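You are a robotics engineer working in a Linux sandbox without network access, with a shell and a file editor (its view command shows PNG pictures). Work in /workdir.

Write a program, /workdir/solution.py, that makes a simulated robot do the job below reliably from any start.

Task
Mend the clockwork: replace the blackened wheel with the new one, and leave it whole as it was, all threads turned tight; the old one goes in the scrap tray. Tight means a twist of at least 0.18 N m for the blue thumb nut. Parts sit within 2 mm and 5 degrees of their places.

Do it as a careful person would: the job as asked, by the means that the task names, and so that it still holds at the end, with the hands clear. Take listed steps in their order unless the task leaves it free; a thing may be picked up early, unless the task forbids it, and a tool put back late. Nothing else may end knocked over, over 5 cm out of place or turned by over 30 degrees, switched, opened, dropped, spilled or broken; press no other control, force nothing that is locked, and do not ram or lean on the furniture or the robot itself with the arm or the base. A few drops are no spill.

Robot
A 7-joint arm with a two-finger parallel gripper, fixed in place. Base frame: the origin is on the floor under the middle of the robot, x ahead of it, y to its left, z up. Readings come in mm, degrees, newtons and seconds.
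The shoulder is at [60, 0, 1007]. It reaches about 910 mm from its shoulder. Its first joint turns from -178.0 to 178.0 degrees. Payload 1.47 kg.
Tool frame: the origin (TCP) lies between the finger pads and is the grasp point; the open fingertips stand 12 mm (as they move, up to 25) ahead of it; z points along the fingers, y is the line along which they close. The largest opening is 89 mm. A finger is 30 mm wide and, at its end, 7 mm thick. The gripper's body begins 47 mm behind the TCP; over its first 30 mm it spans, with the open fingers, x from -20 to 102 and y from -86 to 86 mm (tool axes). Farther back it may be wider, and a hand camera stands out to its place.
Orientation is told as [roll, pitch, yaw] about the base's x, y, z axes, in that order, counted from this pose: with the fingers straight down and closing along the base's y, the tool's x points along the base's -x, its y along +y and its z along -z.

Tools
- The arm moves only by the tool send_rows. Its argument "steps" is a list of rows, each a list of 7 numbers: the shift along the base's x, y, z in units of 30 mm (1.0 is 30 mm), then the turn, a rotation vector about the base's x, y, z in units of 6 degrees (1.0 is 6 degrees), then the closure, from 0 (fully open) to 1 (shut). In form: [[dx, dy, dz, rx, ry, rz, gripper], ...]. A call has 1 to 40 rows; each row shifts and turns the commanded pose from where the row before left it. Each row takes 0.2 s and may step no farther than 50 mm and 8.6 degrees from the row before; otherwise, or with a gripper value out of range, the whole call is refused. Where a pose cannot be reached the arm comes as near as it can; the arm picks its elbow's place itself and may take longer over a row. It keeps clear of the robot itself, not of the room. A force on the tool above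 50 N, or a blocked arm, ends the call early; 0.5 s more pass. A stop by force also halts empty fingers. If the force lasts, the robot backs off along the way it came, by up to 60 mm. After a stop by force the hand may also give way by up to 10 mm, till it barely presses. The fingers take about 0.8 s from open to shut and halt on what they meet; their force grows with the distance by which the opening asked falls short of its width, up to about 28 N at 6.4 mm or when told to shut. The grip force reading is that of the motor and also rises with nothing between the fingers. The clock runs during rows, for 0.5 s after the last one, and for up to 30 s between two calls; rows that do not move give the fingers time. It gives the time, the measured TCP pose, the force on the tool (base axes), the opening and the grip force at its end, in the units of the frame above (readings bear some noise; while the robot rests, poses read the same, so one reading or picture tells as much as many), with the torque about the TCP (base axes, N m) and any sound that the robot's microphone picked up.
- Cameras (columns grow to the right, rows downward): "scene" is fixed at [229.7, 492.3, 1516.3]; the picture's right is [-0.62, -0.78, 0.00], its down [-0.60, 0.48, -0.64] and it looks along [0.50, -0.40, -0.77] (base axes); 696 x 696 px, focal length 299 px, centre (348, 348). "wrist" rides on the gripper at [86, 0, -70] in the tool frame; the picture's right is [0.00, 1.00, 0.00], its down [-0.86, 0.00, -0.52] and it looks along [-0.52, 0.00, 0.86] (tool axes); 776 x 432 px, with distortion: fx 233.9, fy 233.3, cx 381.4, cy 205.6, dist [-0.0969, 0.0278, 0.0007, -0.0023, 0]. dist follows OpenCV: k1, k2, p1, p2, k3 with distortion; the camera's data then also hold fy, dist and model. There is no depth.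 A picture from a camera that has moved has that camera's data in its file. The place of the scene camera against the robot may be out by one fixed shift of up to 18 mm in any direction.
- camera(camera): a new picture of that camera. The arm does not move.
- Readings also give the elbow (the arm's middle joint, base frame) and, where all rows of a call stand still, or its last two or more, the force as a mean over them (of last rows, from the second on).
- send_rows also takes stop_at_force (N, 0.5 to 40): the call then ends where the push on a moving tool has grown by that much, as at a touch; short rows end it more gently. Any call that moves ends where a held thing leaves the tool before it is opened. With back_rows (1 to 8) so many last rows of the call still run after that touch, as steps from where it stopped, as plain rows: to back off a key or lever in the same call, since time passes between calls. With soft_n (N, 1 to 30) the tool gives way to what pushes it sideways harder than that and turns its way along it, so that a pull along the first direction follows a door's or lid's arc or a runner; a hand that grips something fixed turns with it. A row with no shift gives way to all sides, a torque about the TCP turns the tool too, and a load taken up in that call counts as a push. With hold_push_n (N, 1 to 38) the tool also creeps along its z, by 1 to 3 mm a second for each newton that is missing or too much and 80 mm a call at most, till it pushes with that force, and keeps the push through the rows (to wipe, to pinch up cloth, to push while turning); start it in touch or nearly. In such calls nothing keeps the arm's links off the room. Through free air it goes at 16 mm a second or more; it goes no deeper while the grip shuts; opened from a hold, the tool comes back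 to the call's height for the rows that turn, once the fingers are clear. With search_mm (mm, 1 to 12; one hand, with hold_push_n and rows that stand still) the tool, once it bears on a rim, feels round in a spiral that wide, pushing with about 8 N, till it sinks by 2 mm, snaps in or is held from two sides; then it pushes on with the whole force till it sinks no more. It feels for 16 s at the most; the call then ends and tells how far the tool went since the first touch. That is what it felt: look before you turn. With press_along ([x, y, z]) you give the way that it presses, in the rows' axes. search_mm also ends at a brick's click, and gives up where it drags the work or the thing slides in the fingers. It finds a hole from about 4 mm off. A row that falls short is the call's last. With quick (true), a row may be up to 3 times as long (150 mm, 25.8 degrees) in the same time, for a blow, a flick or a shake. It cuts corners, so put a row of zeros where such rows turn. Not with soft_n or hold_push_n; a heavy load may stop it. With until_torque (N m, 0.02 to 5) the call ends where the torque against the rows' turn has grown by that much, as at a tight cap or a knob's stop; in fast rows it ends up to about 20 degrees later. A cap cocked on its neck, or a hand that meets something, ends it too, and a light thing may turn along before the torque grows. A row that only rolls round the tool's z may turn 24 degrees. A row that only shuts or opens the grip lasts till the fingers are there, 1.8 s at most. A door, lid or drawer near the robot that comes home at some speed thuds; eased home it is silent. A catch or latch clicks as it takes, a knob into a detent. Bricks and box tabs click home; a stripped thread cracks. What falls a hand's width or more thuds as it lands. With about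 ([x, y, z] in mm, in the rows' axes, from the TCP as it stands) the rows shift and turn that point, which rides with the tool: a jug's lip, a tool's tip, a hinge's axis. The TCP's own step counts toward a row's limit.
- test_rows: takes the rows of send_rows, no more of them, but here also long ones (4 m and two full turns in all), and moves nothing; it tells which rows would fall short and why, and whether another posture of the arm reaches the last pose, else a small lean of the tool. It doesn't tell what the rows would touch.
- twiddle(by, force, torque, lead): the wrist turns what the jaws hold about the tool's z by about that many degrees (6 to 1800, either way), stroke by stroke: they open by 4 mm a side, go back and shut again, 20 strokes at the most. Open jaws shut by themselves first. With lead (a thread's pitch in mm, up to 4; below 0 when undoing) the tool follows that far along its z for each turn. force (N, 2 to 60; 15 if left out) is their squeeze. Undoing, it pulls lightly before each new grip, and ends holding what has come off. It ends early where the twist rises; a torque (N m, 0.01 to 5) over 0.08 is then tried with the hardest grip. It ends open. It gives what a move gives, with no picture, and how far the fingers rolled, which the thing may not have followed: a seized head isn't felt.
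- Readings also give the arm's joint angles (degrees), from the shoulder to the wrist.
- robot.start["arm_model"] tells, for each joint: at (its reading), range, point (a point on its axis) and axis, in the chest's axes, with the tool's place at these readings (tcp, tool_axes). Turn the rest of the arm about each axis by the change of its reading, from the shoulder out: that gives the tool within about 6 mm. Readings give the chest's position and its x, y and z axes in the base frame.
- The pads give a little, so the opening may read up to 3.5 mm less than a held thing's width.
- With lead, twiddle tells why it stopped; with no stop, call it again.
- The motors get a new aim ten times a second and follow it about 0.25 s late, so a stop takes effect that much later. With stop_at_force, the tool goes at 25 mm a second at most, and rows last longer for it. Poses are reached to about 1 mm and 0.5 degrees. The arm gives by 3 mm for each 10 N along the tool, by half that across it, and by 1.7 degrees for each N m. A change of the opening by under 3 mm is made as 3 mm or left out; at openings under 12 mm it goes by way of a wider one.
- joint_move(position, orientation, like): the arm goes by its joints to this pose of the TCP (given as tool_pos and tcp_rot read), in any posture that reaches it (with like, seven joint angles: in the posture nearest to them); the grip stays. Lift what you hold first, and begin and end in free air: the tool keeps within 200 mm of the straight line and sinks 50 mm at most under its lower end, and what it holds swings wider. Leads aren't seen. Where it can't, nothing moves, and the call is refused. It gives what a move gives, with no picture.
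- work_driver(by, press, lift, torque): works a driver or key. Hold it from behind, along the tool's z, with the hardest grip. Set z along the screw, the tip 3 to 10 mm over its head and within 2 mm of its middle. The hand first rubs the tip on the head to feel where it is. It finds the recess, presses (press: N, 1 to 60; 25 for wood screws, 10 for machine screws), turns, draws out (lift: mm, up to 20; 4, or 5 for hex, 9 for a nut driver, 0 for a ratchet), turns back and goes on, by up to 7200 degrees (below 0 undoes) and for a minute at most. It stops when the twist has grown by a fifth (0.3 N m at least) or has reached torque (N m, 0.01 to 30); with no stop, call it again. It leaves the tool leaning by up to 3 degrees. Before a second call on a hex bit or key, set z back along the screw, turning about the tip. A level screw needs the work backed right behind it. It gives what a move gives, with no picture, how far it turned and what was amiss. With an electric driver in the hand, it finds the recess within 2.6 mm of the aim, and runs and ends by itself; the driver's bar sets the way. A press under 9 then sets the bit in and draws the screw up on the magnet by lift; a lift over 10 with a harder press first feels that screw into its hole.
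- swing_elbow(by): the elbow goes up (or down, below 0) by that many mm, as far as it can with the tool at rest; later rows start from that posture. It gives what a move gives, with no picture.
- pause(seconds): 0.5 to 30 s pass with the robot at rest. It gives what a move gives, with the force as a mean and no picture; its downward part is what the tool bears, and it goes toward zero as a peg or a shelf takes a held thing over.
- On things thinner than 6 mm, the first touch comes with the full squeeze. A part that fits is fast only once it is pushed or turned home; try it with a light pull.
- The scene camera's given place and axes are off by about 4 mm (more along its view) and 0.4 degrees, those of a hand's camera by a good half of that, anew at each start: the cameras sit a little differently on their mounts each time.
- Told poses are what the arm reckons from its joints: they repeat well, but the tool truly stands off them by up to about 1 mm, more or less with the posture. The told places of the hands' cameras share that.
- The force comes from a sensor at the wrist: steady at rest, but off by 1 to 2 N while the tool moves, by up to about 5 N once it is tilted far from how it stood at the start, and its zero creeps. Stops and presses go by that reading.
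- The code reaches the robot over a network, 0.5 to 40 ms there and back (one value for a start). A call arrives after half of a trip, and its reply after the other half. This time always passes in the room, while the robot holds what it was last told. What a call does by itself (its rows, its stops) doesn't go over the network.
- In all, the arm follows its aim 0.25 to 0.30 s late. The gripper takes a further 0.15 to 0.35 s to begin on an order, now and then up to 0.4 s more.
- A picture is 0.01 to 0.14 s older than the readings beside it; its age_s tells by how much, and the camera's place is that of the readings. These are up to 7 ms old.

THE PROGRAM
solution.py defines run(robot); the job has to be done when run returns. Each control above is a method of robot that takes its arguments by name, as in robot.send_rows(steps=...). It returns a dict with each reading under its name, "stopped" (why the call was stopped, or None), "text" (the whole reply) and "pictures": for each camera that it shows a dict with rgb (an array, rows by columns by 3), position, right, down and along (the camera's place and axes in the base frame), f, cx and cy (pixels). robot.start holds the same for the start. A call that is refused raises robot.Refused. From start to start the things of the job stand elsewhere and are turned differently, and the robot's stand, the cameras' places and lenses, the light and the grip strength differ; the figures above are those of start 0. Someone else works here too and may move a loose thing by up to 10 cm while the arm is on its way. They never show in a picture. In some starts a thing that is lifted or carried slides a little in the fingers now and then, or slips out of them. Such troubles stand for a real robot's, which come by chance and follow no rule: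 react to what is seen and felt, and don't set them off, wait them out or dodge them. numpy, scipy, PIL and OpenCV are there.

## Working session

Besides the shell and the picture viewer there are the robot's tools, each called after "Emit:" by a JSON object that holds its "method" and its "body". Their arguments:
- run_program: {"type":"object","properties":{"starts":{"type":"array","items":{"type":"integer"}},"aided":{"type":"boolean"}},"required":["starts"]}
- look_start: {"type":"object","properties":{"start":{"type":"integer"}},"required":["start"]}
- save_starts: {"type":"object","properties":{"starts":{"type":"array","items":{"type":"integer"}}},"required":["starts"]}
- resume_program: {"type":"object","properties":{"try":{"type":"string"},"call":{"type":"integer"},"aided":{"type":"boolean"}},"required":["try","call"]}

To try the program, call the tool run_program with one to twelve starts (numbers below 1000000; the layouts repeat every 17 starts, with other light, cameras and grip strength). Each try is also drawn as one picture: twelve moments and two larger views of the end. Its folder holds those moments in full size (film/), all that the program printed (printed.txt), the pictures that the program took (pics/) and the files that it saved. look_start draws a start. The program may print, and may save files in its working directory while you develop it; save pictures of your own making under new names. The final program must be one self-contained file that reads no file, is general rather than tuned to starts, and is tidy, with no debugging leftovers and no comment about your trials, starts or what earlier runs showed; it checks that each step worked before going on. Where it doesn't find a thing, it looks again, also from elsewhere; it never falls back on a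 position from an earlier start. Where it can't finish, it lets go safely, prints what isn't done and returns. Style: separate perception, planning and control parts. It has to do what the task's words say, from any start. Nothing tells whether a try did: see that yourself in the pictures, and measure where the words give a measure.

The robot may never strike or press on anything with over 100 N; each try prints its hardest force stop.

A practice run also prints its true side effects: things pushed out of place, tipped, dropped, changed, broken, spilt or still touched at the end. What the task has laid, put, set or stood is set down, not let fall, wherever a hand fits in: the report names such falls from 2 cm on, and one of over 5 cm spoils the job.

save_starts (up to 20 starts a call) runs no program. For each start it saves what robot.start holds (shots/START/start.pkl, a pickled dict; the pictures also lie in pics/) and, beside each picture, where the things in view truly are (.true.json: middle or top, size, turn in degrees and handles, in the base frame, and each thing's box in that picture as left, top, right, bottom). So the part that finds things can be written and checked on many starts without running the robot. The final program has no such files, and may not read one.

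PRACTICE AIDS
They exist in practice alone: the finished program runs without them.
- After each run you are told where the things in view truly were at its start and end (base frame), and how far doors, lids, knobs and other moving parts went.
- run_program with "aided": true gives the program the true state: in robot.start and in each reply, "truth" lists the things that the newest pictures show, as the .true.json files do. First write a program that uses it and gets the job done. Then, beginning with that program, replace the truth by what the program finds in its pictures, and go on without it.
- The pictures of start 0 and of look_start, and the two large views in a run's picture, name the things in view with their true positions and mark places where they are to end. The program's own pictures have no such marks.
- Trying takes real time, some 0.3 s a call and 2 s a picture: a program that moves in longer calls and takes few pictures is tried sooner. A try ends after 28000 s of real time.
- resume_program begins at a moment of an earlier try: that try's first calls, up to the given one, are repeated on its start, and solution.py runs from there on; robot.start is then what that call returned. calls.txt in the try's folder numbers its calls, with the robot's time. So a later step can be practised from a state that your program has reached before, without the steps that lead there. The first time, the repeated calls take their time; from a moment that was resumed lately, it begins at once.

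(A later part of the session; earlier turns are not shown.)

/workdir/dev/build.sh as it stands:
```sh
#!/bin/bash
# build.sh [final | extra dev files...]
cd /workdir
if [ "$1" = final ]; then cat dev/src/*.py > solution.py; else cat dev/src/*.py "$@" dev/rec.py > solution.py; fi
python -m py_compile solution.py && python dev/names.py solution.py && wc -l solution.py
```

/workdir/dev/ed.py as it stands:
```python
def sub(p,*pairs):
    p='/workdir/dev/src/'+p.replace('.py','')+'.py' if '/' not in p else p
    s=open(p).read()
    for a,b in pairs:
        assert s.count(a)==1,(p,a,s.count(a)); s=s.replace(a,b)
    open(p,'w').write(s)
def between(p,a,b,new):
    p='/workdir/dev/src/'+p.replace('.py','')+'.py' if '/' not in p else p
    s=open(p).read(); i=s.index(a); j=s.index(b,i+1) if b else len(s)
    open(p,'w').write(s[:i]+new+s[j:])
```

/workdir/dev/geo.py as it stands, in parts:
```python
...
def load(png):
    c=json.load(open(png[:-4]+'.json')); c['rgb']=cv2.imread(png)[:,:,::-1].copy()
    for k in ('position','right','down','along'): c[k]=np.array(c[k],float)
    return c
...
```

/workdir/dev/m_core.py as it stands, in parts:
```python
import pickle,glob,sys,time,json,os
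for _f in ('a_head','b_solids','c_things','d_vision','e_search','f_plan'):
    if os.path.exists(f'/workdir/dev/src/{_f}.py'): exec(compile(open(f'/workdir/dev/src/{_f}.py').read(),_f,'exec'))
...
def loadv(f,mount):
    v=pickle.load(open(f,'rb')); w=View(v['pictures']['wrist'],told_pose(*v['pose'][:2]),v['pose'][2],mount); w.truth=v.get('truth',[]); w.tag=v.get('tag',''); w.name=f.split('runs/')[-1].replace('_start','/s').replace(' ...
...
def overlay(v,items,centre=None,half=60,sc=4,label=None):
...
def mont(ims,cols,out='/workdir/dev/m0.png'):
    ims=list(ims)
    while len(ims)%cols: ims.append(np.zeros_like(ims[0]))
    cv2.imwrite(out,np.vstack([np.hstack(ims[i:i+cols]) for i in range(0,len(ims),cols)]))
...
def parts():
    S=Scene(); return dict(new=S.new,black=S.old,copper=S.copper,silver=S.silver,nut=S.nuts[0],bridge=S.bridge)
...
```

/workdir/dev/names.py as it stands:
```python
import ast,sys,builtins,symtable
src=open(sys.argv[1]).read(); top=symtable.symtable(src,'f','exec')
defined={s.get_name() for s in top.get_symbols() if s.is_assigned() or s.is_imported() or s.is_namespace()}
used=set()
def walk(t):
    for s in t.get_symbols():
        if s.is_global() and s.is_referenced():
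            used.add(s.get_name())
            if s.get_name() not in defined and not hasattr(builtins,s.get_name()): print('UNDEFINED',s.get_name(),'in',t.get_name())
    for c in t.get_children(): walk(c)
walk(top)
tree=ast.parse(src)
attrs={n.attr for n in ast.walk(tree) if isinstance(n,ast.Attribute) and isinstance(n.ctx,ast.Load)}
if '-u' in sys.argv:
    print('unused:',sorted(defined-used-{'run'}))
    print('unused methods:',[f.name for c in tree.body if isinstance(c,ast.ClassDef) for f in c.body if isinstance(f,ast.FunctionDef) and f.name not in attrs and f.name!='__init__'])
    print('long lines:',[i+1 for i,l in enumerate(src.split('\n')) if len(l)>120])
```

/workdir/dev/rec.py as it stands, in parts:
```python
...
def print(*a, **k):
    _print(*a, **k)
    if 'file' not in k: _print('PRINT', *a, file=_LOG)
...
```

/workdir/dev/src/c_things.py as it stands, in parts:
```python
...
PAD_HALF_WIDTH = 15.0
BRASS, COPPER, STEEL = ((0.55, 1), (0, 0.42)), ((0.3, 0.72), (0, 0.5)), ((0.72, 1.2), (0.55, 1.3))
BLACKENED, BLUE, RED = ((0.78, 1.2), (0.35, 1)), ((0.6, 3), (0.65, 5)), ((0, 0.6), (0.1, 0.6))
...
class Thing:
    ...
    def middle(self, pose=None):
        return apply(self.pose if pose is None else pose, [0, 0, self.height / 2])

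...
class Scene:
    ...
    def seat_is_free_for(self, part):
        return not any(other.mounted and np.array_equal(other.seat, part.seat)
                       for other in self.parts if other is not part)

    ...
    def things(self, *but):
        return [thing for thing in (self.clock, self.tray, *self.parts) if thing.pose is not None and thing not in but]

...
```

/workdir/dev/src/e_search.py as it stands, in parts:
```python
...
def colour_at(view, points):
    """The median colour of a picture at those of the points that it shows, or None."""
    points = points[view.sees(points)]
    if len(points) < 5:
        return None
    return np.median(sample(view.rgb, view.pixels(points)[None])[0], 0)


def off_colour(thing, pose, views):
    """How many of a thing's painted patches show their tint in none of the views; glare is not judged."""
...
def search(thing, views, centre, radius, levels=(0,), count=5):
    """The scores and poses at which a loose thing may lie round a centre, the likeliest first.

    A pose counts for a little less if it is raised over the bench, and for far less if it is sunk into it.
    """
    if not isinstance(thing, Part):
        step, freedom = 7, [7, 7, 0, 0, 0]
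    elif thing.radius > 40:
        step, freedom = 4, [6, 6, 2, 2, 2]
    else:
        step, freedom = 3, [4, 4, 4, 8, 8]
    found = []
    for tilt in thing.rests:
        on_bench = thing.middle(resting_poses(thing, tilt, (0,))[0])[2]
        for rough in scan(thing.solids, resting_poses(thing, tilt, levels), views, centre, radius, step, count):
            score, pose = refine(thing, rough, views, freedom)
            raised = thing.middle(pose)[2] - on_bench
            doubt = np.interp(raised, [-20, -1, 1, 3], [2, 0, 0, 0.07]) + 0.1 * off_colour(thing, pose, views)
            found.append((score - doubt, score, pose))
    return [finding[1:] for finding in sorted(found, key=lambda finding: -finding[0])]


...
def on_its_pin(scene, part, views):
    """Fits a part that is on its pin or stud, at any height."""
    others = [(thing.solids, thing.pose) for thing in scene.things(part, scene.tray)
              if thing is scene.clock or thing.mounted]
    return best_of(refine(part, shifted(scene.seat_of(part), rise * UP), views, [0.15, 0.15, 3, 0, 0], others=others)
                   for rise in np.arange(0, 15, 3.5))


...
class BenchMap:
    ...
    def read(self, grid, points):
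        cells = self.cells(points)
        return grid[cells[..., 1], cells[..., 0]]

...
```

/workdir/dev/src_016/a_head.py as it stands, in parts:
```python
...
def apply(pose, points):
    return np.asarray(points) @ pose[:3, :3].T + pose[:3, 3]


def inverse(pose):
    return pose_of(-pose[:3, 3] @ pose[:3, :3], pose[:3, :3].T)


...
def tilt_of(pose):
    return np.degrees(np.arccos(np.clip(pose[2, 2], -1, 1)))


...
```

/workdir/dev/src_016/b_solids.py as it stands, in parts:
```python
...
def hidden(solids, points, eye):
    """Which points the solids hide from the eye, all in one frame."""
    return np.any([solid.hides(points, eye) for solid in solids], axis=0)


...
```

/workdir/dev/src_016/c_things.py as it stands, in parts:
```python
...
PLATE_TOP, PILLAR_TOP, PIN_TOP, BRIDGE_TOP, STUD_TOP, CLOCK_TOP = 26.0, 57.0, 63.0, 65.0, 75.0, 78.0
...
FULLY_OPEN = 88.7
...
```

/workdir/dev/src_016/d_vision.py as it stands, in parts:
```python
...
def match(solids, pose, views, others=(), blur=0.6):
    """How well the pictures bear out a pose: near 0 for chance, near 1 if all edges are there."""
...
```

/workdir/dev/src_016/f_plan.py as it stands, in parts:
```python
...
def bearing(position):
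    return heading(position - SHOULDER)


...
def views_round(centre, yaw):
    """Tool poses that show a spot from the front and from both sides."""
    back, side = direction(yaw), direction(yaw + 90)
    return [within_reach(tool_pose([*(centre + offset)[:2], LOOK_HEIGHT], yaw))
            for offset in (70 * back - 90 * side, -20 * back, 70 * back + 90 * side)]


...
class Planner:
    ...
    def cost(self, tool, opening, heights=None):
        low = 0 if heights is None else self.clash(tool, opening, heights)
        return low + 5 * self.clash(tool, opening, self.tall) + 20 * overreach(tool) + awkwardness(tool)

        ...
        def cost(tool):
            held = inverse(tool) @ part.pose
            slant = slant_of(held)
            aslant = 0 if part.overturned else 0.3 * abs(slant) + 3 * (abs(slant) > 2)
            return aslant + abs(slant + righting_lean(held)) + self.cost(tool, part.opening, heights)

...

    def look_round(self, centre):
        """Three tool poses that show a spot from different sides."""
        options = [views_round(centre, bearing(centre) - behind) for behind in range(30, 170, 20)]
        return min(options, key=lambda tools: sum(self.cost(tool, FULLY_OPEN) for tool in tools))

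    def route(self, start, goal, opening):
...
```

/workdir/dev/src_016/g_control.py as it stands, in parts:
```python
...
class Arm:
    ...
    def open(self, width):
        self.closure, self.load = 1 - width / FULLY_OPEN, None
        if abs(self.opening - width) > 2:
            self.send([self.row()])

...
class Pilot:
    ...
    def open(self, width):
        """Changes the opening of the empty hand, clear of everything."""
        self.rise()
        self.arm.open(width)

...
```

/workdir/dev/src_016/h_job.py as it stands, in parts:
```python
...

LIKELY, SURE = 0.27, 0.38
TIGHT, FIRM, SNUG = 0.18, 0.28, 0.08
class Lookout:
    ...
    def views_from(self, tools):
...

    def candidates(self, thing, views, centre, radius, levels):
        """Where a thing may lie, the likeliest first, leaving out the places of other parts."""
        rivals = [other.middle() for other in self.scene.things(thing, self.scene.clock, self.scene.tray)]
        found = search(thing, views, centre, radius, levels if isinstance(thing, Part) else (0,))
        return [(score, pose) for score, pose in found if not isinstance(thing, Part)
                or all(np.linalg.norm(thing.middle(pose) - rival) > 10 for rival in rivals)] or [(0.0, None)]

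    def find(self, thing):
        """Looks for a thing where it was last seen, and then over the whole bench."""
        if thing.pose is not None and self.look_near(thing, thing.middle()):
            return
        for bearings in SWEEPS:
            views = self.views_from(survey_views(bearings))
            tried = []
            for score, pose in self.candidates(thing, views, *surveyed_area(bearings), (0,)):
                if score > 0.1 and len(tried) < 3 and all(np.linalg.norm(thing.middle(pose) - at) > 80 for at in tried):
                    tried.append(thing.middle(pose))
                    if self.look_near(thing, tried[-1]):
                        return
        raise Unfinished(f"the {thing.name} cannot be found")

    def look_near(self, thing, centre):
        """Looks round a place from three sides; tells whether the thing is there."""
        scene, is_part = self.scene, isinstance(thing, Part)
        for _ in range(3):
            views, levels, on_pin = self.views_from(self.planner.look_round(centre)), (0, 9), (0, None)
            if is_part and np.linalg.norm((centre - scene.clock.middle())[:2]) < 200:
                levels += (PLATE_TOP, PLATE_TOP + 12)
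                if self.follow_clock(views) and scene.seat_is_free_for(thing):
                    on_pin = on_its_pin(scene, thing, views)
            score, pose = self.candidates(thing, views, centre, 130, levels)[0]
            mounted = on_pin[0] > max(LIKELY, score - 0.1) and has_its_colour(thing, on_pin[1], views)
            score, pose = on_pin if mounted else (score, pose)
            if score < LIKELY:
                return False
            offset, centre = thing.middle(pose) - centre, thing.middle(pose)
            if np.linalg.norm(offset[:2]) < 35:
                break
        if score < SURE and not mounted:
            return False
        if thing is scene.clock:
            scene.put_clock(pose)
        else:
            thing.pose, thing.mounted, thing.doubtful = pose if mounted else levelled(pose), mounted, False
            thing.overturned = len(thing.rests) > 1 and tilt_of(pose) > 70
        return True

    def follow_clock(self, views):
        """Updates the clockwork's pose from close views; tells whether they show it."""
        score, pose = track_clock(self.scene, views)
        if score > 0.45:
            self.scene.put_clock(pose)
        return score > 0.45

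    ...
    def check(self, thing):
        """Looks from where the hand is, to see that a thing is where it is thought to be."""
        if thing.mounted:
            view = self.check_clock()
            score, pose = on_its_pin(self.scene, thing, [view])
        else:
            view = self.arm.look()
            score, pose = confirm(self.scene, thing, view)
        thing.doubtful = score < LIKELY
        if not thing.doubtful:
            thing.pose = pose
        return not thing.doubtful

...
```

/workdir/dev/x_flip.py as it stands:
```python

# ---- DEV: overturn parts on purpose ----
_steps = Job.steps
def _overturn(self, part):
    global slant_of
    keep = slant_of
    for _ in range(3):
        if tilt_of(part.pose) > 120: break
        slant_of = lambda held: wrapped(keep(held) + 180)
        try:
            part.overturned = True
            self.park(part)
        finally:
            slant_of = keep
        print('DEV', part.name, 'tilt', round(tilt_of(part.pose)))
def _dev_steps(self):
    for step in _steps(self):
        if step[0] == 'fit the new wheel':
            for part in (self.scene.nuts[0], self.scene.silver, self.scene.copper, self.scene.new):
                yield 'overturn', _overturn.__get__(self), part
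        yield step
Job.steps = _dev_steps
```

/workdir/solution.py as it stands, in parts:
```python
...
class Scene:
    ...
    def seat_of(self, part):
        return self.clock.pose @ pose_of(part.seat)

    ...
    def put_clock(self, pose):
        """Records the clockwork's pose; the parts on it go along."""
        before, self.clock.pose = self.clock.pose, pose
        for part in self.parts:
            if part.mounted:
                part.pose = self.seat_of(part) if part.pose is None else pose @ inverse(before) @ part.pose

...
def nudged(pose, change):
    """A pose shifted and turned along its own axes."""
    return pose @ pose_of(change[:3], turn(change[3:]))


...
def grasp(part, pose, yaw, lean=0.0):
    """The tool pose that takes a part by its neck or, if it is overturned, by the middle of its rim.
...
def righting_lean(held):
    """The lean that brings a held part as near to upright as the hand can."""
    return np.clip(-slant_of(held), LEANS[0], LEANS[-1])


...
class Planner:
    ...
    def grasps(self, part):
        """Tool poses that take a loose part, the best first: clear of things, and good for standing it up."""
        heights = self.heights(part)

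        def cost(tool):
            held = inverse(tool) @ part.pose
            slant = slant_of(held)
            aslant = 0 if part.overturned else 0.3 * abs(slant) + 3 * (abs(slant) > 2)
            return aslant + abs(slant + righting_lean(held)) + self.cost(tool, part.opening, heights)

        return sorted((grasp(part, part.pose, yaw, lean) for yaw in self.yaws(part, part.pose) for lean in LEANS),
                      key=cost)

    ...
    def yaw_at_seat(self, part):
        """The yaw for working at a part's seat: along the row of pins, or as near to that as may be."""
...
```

View /workdir/dev/m0.png

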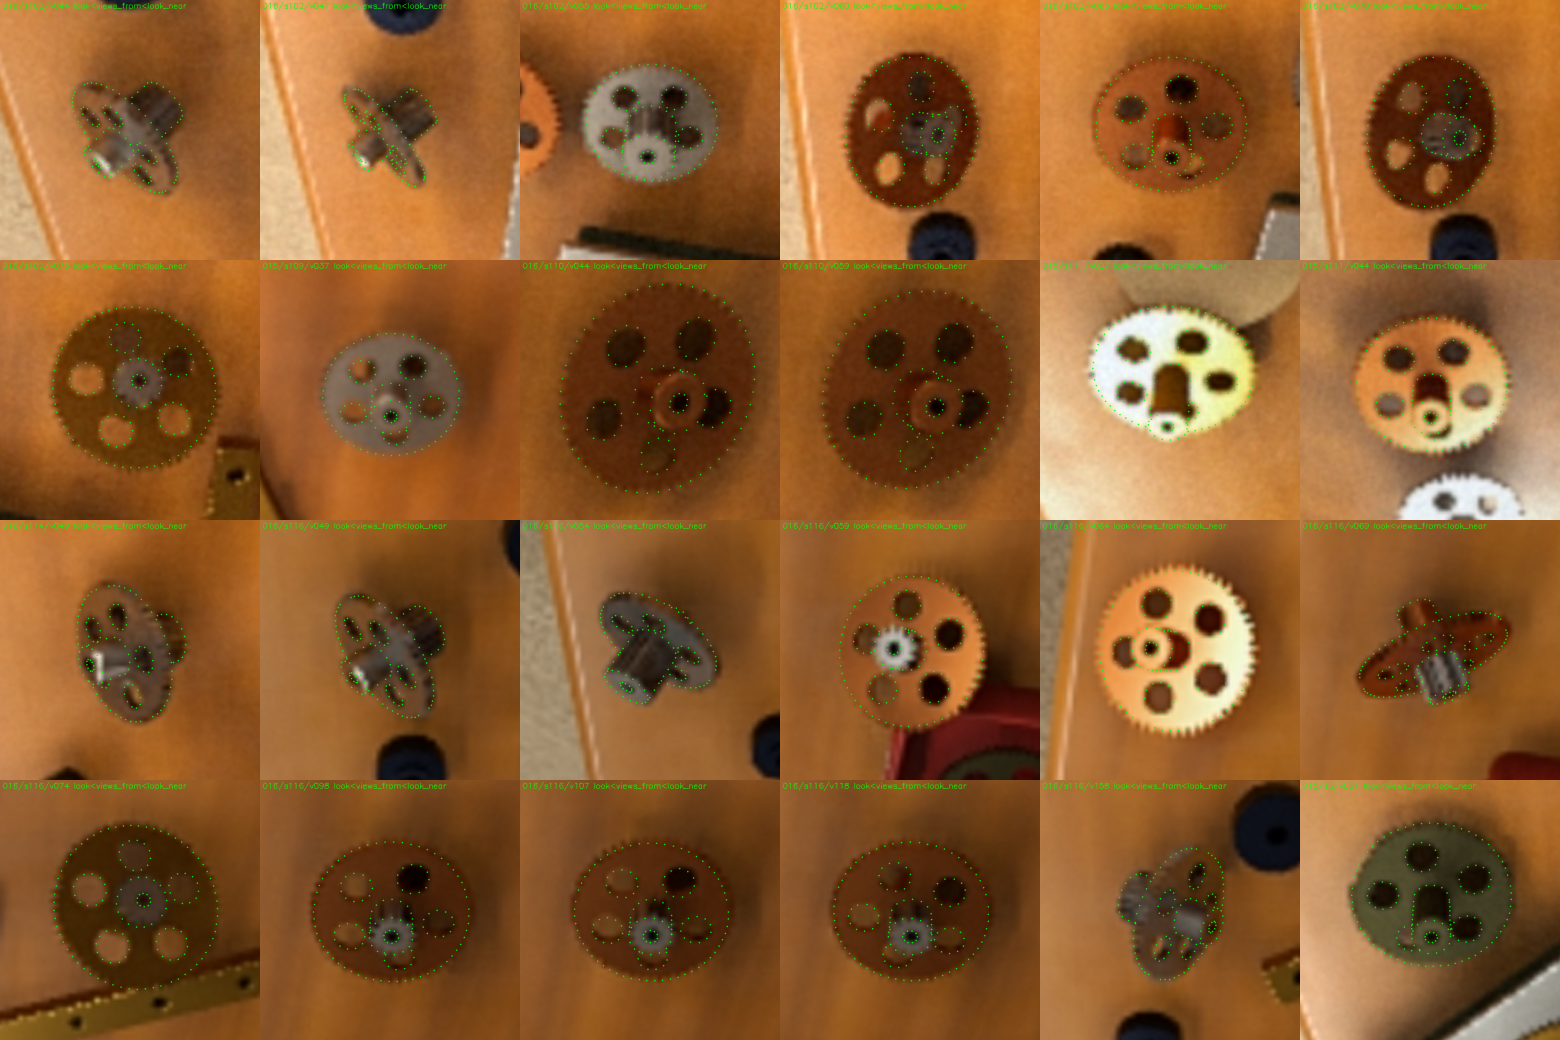

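```bash
cd /workdir && cat > dev/t25.py <<'E'
exec(open('/workdir/dev/m_core.py').read())
def lv(r,s,i):
    f=f'/workdir/runs/{r}_start{s}/v{i:03d}.pkl'; v=pickle.load(open(f,'rb')); return loadv(f,v['mount'].copy())
P=parts(); ims=[]
for r,s,n,k,c in [('016',110,45,'silver',(544,327)),('016',116,159,'silver',(565,231)),('016',102,45,'silver',(552,110)),('016',102,76,'new',(567,339))]:
    V=[lv(r,s,i) for i in range(n-2,n+1)]; t=P[k]
    F=search(t,V,np.array([*c,790.]),20,(0,)); sc,p=max(F,key=lambda f:f[0])
    print(s,n,round(sc,2),[round(match(t.solids,p,[v]),2) for v in V])
    for points,tint in t.paints:
        out=[]
        for v in V:
            col=colour_at(v,apply(p,points[~hidden(t.solids,points,apply(inverse(p),v.eye))]))
            out.append(None if col is None else (int(col[0]),*(col[1:]/col[0]).round(2).tolist()))
        print('   ',out)
    for v in V: ims.append(cv2.resize(overlay(v,[(t.solids,p)],t.middle(p),half=45,sc=5),(260,260),interpolation=cv2.INTER_AREA))
mont(ims,6)
E
python dev/t25.py
```

```text
110 45 0.37 [0.46, 0.2, 0.41]
    [(106, 0.75, 0.54), (120, 0.62, 0.34), (128, 0.62, 0.36)]
    [(113, 0.71, 0.47), (134, 0.74, 0.51), (127, 0.68, 0.44)]
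    [None, None, None]
116 159 0.44 [0.27, 0.4, 0.62]
    [(88, 0.61, 0.23), (82, 0.62, 0.33), (57, 0.68, 0.43)]
    [(94, 0.69, 0.4), (78, 0.58, 0.17), (72, 0.69, 0.44)]
    [None, None, None]
102 45 0.47 [0.54, 0.44, 0.37]
    [(104, 0.74, 0.57), (143, 0.65, 0.38), (154, 0.64, 0.36)]
    [(99, 0.77, 0.61), (166, 0.75, 0.53), (169, 0.7, 0.46)]
    [None, None, None]
102 76 0.64 [0.45, 0.74, 0.66]
    [(101, 0.46, 0.03), (95, 0.55, 0.05), (115, 0.55, 0.08)]
    [None, None, None]
    [(109, 0.64, 0.38), (99, 0.75, 0.61), (121, 0.72, 0.53)]
```

View /workdir/dev/m0.png

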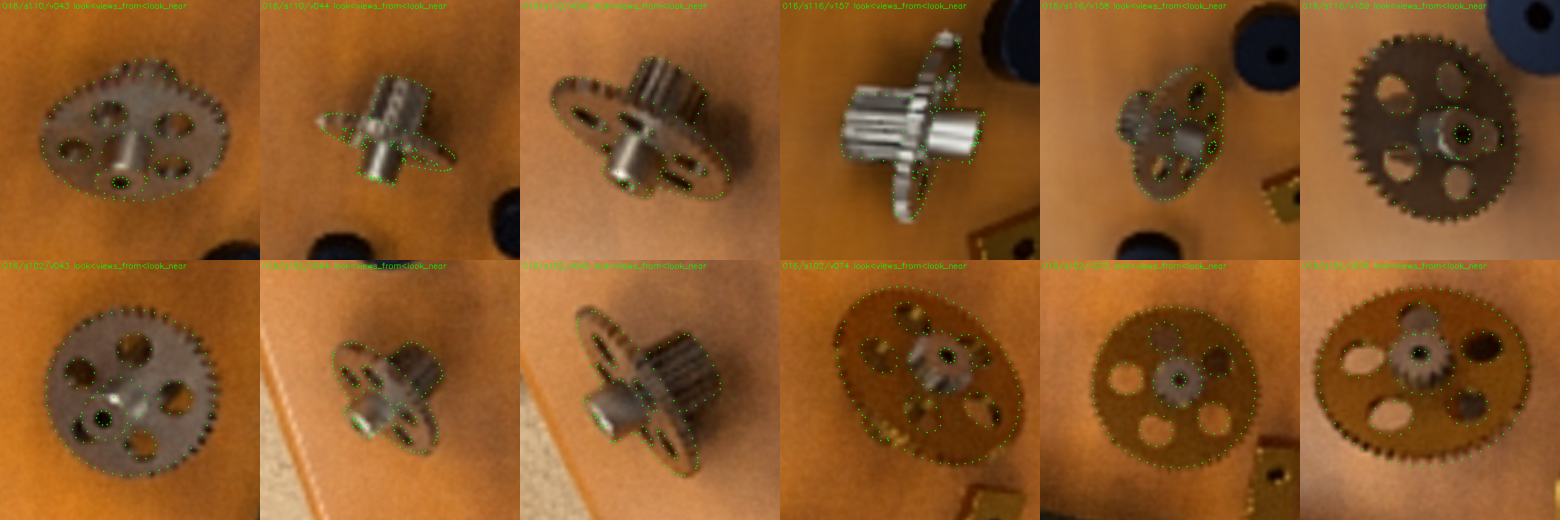

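```bash
cd /workdir && cat > /tmp/e3.py <<'E'
exec(open('/workdir/dev/ed.py').read())
sub('c_things',('BRASS, COPPER, STEEL = ((0.55, 1), (0, 0.42)), ((0.3, 0.72), (0, 0.5)), ((0.72, 1.2), (0.55, 1.3))','BRASS, COPPER, STEEL = ((0.5, 1), (0, 0.42)), ((0.3, 0.72), (0, 0.45)), ((0.64, 1.2), (0.4, 1.3))'))
sub('e_search',('''    A pose counts for a little less if it is raised over the bench, and for far less if it is sunk into it.
''','''    A pose counts for a little less if it is off colour or raised over the bench, and for far less if it is
    sunk into the bench or floats over the highest of the levels.
'''),
('''            doubt = np.interp(raised, [-20, -1, 1, 3], [2, 0, 0, 0.07]) + 0.1 * off_colour(thing, pose, views)
            found.append((score - doubt, score, pose))
''','''            doubt = np.interp(raised, [-20, -1.5, 1, 3, max(levels) + 5, max(levels) + 25], [2, 0, 0, 0.07, 0.07, 1])
            found.append((score - doubt - 0.07 * off_colour(thing, pose, views), score, pose))
'''))
sub('f_plan',('''    def look_round(self, centre):
        """Three tool poses that show a spot from different sides."""
        options = [views_round(centre, bearing(centre) - behind) for behind in range(30, 170, 20)]
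        return min(options, key=lambda tools: sum(self.cost(tool, FULLY_OPEN) for tool in tools))
''','''    def look_round(self, centre, wanted=70):
        """Three tool poses that show a spot from different sides, if may be with the wanted turn of the wrist."""
        options = {behind: views_round(centre, bearing(centre) - behind) for behind in range(30, 170, 20)}
        return options[min(options, key=lambda behind: 0.1 * abs(behind - wanted)
                           + sum(self.cost(tool, FULLY_OPEN) for tool in options[behind]))]
'''))
between('h_job','    def candidates(','    def find(','''    def candidates(self, thing, views, centre, radius, levels):
        """Where a thing may lie, the likeliest first, leaving out the places of others of its kind."""
        if not isinstance(thing, Part):
            return search(thing, views, centre, radius) or [(0.0, None)]
        kin = [other.middle() for other in self.scene.things(thing, self.scene.tray) if other.period == thing.period]
        return [(score, pose) for score, pose in search(thing, views, centre, radius, levels)
                if all(np.linalg.norm((thing.middle(pose) - at)[:2]) > thing.radius for at in kin)] or [(0.0, None)]

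''')
between('h_job','    def look_near(','        if thing is scene.clock:','''    def look_near(self, thing, centre):
        """Looks round a place, and again from other sides while in doubt; tells whether the thing is there."""
        scene = self.scene
        for wanted in (70, 130, 30):
            views, levels, on_pin = self.views_from(self.planner.look_round(centre, wanted)), (0, 9), (0, None)
            if isinstance(thing, Part) and np.linalg.norm((centre - scene.clock.middle())[:2]) < 200:
                levels += (PLATE_TOP, PLATE_TOP + 12)
                if self.follow_clock(views) and scene.seat_is_free_for(thing):
                    on_pin = on_its_pin(scene, thing, views)
            score, pose = self.candidates(thing, views, centre, 130, levels)[0]
            mounted = on_pin[0] > max(LIKELY, score - 0.1)
            score, pose = on_pin if mounted else (score, pose)
            if score < LIKELY:
                return False
            offset, centre = np.linalg.norm((thing.middle(pose) - centre)[:2]), thing.middle(pose)
            if offset < 35 and (mounted or score > SURE):
                break
        if offset > 5 and score < SURE and not mounted:
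            return False
''')
sub('h_job',('''        thing.doubtful = score < LIKELY
''','''        thing.doubtful = score < (LIKELY if tilt_of(thing.pose) < 0.1 else FAINT)
'''),('LIKELY, SURE = 0.27, 0.38','FAINT, LIKELY, SURE = 0.16, 0.27, 0.38'))
E
python /tmp/e3.py; grep -h "on_its_pin \[" runs/01[56]_start*/log.txt | sed -E "s/^ +on_its_pin \['([a-z]+)[^(]*\(([-0-9.]+),.*/\1 \2/" | sort | awk '{a[$1]=a[$1]" "$2} END{for(k in a) print k":"a[k]}'
```

```text
first: -0.04 -0.04 0.00 0.01 0.01 0.02 0.02 0.03 0.04 0.05 0.05 0.06 0.06 0.06 0.60 0.61 0.63 0.64 0.68 0.68 0.68 0.68 0.69 0.69
new: -0.00 0.00 0.01 0.01 0.01 0.01 0.01 0.03 0.45 0.45 0.47 0.51 0.53 0.56 0.56
second: 0.68 0.68 0.70 0.71
blackened: 0.01 0.03
copper: -0.01 0.00 0.01 0.34 0.36 0.39 0.39 0.40 0.41 0.42 0.42 0.49 0.49 0.57
bridge: 0.58 0.58 0.59 0.61 0.63 0.68 0.70
silver: -0.01 -0.01 -0.01 -0.01 -0.02 -0.02 -0.02 -0.03 -0.03 -0.03 0.00 0.00 0.01 0.01 0.01 0.01 0.01 0.02 0.03 0.04 0.04 0.04 0.06 0.23 0.27 0.31 0.33 0.34 0.36 0.46 0.48
```

```bash
cd /workdir && cat > /tmp/e4.py <<'E'
exec(open('/workdir/dev/ed.py').read())
sub('h_job',('''score < (LIKELY if tilt_of(thing.pose) < 0.1 else FAINT)''','''score < (FAINT if thing.mounted or tilt_of(thing.pose) > 4 else LIKELY)'''),
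('''            mounted = on_pin[0] > max(LIKELY, score - 0.1)
            score, pose = on_pin if mounted else (score, pose)
            if score < LIKELY:
''','''            mounted = on_pin[0] > max(FAINT, score - 0.1)
            if mounted:
                score, pose = on_pin
            elif score < LIKELY:
'''),
('''        if thing is scene.clock:
            scene.put_clock(pose)
        else:
''','''        if thing is scene.bridge and pose[:, 0] @ thing.pose[:, 0] < 0:
            pose = nudged(pose, [0, 0, 0, 0, 0, 180])
        if thing is scene.clock:
            scene.put_clock(pose)
        else:
'''))
sub('f_plan',('''        """Tool poses that take a loose part, the best first: clear of things, and good for standing it up."""
        heights = self.heights(part)
''','''        """Tool poses that take a loose part, the best first: clear of things, and good for standing it up.

        The bridge is best taken so that it goes back the same way round.
        """
        heights, seat = self.heights(part), self.scene.seat_of(part)
        as_fitted = inverse(grasp(part, seat, self.yaw_at_seat(part))) @ seat
'''),
('''            return aslant + abs(slant + righting_lean(held)) + self.cost(tool, part.opening, heights)
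''','''            swapped = part is self.scene.bridge and held[:, 0] @ as_fitted[:, 0] < 0
            return aslant + abs(slant + righting_lean(held)) + 20 * swapped + self.cost(tool, part.opening, heights)
'''))
E
python /tmp/e4.py; dev/build.sh dev/x_flip.py; python dev/names.py -u solution.py; awk 'length>120' dev/src/*.py; cat dev/mock.py | head -120
```

```text
1802 solution.py
"""Offline logic test: perfect arm, toy physics, perception stubbed by truth. usage: mock.py layout seed [trouble]"""
import sys,os,pickle,glob,copy
os.makedirs('/tmp/mock',exist_ok=True); os.chdir('/tmp/mock')
src=open('/workdir/solution.py').read(); cut=src.find('# ---- DEV recorder')
exec(compile(src[:cut] if cut>0 else src,'solution.py','exec'))
L=int(sys.argv[1]); rng=np.random.default_rng(int(sys.argv[2])); TROUBLE=float(sys.argv[3]) if len(sys.argv)>3 else 0
D=pickle.load(open('/workdir/dev/d13.pkl','rb'))[L]; PK=[pickle.load(open(f'/workdir/runs/011_start{L}/v00{i}.pkl','rb')) for i in range(3)]
W=Scene(); W.put_clock(D[0]); W.tray.pose=flat_pose(*D[1][:2,3],780,heading(D[1][:,0])); W.new.pose=D[2].copy(); W.new.pose[2,3]=780
for n in W.nuts: n.thread=-0.02
twin=lambda t:[x for x in (W.clock,W.tray,*W.parts) if x.name==t.name][0]
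def search(thing,views,centre,radius,levels=(0,),count=6):
    w=twin(thing); return [(0.6,w.pose.copy())] if np.abs(w.pose[:2,3]-centre[:2]).max()<radius else []
def calibrate(p,v): return 0.7,W.clock.pose.copy()
def track_clock(s,v): return (0.7,W.clock.pose.copy()) if np.linalg.norm(s.clock.pose[:2,3]-W.clock.pose[:2,3])<6 else (0.1,s.clock.pose)
def on_its_pin(s,p,v): return (0.6,twin(p).pose.copy()) if twin(p).mounted else (0.1,s.seat_of(p))
def confirm(s,t,v): return (0.6,twin(t).pose.copy()) if np.linalg.norm(twin(t).middle()-t.middle())<5 else (0.1,t.pose)
def in_hand(p,v): return 0.6,twin(p).pose.copy()
def has_its_colour(*a): return True
def floor(p):
    seat=W.seat_of(p)
    if np.linalg.norm(p.pose[:2,3]-seat[:2,3])<2: return seat[2,3]+(6.5 if p in W.nuts else 0),True
    return 780+4*(np.linalg.norm(p.pose[:2,3]-W.tray.pose[:2,3])<30),False
class Robot:
    class Refused(Exception): pass
    def __init__(s): s.T=tool_pose([430,50,1100],0); s.op=88.7; s.p=None; s.t=0; s.tz=0; s.k=0; s.start=s.reply()
    def reply(s,st=None):
        return dict(time=round(s.t,1),tool_pos=s.T[:3,3].round(2).tolist(),tcp_rot=Rotation.from_matrix(s.T[:3,:3]@FINGERS_DOWN).as_euler('xyz',degrees=True).round(2).tolist(),opening=s.op,ft_torque=[0,0,s.tz],stopped=st,force=[0,0,0],finger_force=0,text='',**{'joint angles':[0]*7})
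    def camera(s,camera):
        s.k+=1; return dict(pictures=PK[min(s.k-1,2)]['pictures'],truth=[dict(name=x.name,centre=x.middle().tolist(),tilt=0) for x in W.things()])
    def pause(s,seconds): return s.reply()
    def test_rows(s,steps): return dict(text='ok')
    def joint_move(s,position,orientation,like): s.T=pose_of(position,Rotation.from_euler('xyz',orientation,degrees=True).as_matrix()@FINGERS_DOWN); return s.reply()
    def scatter(s,p):
        tilt=p.rests[rng.integers(len(p.rests))]; z=-p.underside(pose_of(rotation=turn((0,tilt,0)))); xy=np.array([520,200])+rng.uniform(-40,40,2)
        p.pose=pose_of((*xy,780+z),turn(rng.uniform(0,360)*UP)@turn((0,tilt,0))); p.mounted=False; p.overturned=tilt>70
    def send_rows(s,steps,**o):
        assert 1<=len(steps)<=40; s.t+=0.5; s.tz=0
        for r in steps:
            d,w=np.array(r[:3])*30,np.array(r[3:6])*6; s.t+=0.2
            assert np.linalg.norm(d)<=50 and 0<=r[6]<=1 and (np.linalg.norm(w)<=8.6 or (abs(w[2])<=24.001 and np.hypot(*w[:2])<1e-6 and tilt_of(s.T)>177)),r
            if r[6]==1 and s.p is None and s.op>0:
                tips=apply(s.T,[0,0,22]); [setattr(p,'overturned',s.op>2*p.solids[0].radius+5) for p in W.parts if p.period==72]; dd=lambda p:np.linalg.norm(apply(p.pose,[0,0,p.solids[0].low if p.overturned else p.neck+3])-tips); near=sorted([p for p in W.parts if dd(p)<18],key=dd)
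                s.p=near[0] if near else None; s.p and s.p.overturned and print('   rim grip',s.p.name,round(tilt_of(s.p.pose)),'lean',round(attitude(s.T)[1])); s.op=s.p.width if near else 0
            elif r[6]<1:
                if s.p and not s.p.mounted:
                    z,on=floor(s.p); q=s.p; gap=q.underside(q.pose)-z; tl=tilt_of(q.pose); assert gap<(18 if q.overturned or tl>20 else 3),('dropped',gap); rest=min(q.rests,key=lambda r:abs(r-tl)); q.overturned and print('   tumble',round(tl),'->',round(rest),'gap',round(gap,1),'lean',round(attitude(s.T)[1])); q.overturned=rest>70; q.pose=pose_of(q.pose[:3,3],turn(heading(q.pose[:,2])*UP)@turn((0,rest,0))) if tl>4 else q.pose; q.pose[2,3]+=z-q.underside(q.pose); s.p.mounted=on
                    if on and s.p in W.nuts: s.p.thread=6.5
                s.p=None; s.op=(1-r[6])*88.7
            T=pose_of(s.T[:3,3]+d,turn(w)@s.T[:3,:3]); p=s.p
            assert overreach(T)<10,('reach',T[:3,3]); assert 2<bearing(T[:3,3])-attitude(T)[0]<350
            if p and p.mounted and p in W.nuts:
                if abs(w[2])>0.5:
                    p.thread=min(p.thread+w[2]/360,6.5); s.tz=max(0,-p.thread*360*0.015)
                    if p.thread<-0.08: p.thread=-0.08
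                    p.pose=shifted(W.seat_of(p),p.thread*UP); s.T=T
                    if s.tz>o.get('until_torque',9): return s.reply('torque')
                    continue
                if d[2]>1.5 and p.thread<6.3: s.T=shifted(s.T,UP); return s.reply('force')
                if d[2]>1.5: p.mounted=False
                else: s.T=T; continue
            if p is W.bridge and p.mounted and all(n.mounted for n in W.nuts): W.put_clock(T@inverse(s.T)@W.clock.pose)
            elif p:
                p.mounted=False; p.pose=T@inverse(s.T)@p.pose; z,on=floor(p)
                u=lowest_point(p,inverse(T)@p.pose,T)
                if u<z-0.01 and d[2]<0:
                    s.T=shifted(T,(z-u)*UP); p.pose[2,3]+=z-u; return s.reply('force')
                if p.pose[2,3]>800 and rng.random()<TROUBLE:
                    s.T=T; s.p=None; s.op=0; s.scatter(p); return s.reply('the held thing left the tool')
            elif rng.random()<TROUBLE/4:
                q=[x for x in W.parts if not x.mounted and x is not W.old]
                if q: s.scatter(q[rng.integers(len(q))])
            s.T=T
        return s.reply()
if cut>0: exec(compile(src[cut:],'rec','exec'))
R=Robot(); run(R)
print('END t',round(R.t),[(p.name[:6],p.mounted) for p in W.parts if p.mounted==(p is W.old)],W.is_in_tray(W.old),[round(n.thread*360) for n in W.nuts],(W.clock.pose-D[0])[:2,3].round(1))Traceback (most recent call last):
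  File "/workdir/dev/names.py", line 2, in <module>
    src=open(sys.argv[1]).read(); top=symtable.symtable(src,'f','exec')
        ~~~~^^^^^^^^^^^^^
FileNotFoundError: [Errno 2] No such file or directory: '-u'
```

```bash
cd /workdir && python dev/names.py solution.py -u; for a in "1 1 0" "3 2 0.004" "13 3 0.004"; do timeout 500 python dev/mock.py $a 2>&1 | grep -v "rim grip\|tumble" | tail -6 & done; wait
```

```text
unused: []
unused methods: ['__getattr__']
long lines: [1739, 1745, 1752, 1756, 1766, 1774, 1777, 1780, 1781]
DEV copper wheel tilt 138
DEV new wheel tilt 132
The first thumb nut took a twist of 0.36 N m.
The second thumb nut took a twist of 0.36 N m.
The clockwork is mended, and the blackened wheel lies in the scrap tray.
END t 1069 [] True [-24, -24] [0. 0.]
DEV copper wheel tilt 138
DEV new wheel tilt 132
Setback: the new wheel slipped out of the fingers.
Setback: the new wheel slipped out of the fingers.
Stopped: the new wheel cannot be found. Not done: fit the new wheel; fit the copper wheel; fit the silver wheel; fit the bridge; fit the first thumb nut; fit the second thumb nut; leave the clockwork in its place; see that the blackened wheel lies in the scrap tray.
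END t 849 [('new wh', False), ('copper', False), ('silver', False), ('bridge', False), ('first ', False), ('second', False)] True [2297, 2297] [-40.  -0.]
The first thumb nut took a twist of 0.36 N m.
Setback: the second thumb nut slipped out of the fingers.
Setback: the second thumb nut is not where it was.
The second thumb nut took a twist of 0.36 N m.
The clockwork is mended, and the blackened wheel lies in the scrap tray.
END t 1371 [] True [-24, -24] [-0. -0.]
```

```bash
cd /workdir && python - <<'E'
exec(open('/workdir/dev/ed.py').read())
sub('h_job',('''        return [(score, pose) for score, pose in search(thing, views, centre, radius, levels)
                if all(np.linalg.norm((thing.middle(pose) - at)[:2]) > thing.radius for at in kin)] or [(0.0, None)]
''','''        found = [(score, pose) for score, pose in search(thing, views, centre, radius, levels)
                 if all(np.linalg.norm((thing.middle(pose) - at)[:2]) > 0.75 * thing.radius for at in kin)]
        return found or [(0.0, None)]
'''))
E
dev/build.sh dev/x_flip.py; for a in "3 2 0.004" "9 5 0.002"; do timeout 550 python dev/mock.py $a 2>&1 | grep -v "rim grip\|tumble" | tail -3 & done; wait
```

```text
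1803 solution.py
The second thumb nut took a twist of 0.36 N m.
The clockwork is mended, and the blackened wheel lies in the scrap tray.
END t 1149 [] True [-24, -24] [0. 0.]
The second thumb nut took a twist of 0.36 N m.
The clockwork is mended, and the blackened wheel lies in the scrap tray.
END t 1371 [] True [-24, -24] [-0. -0.]
```

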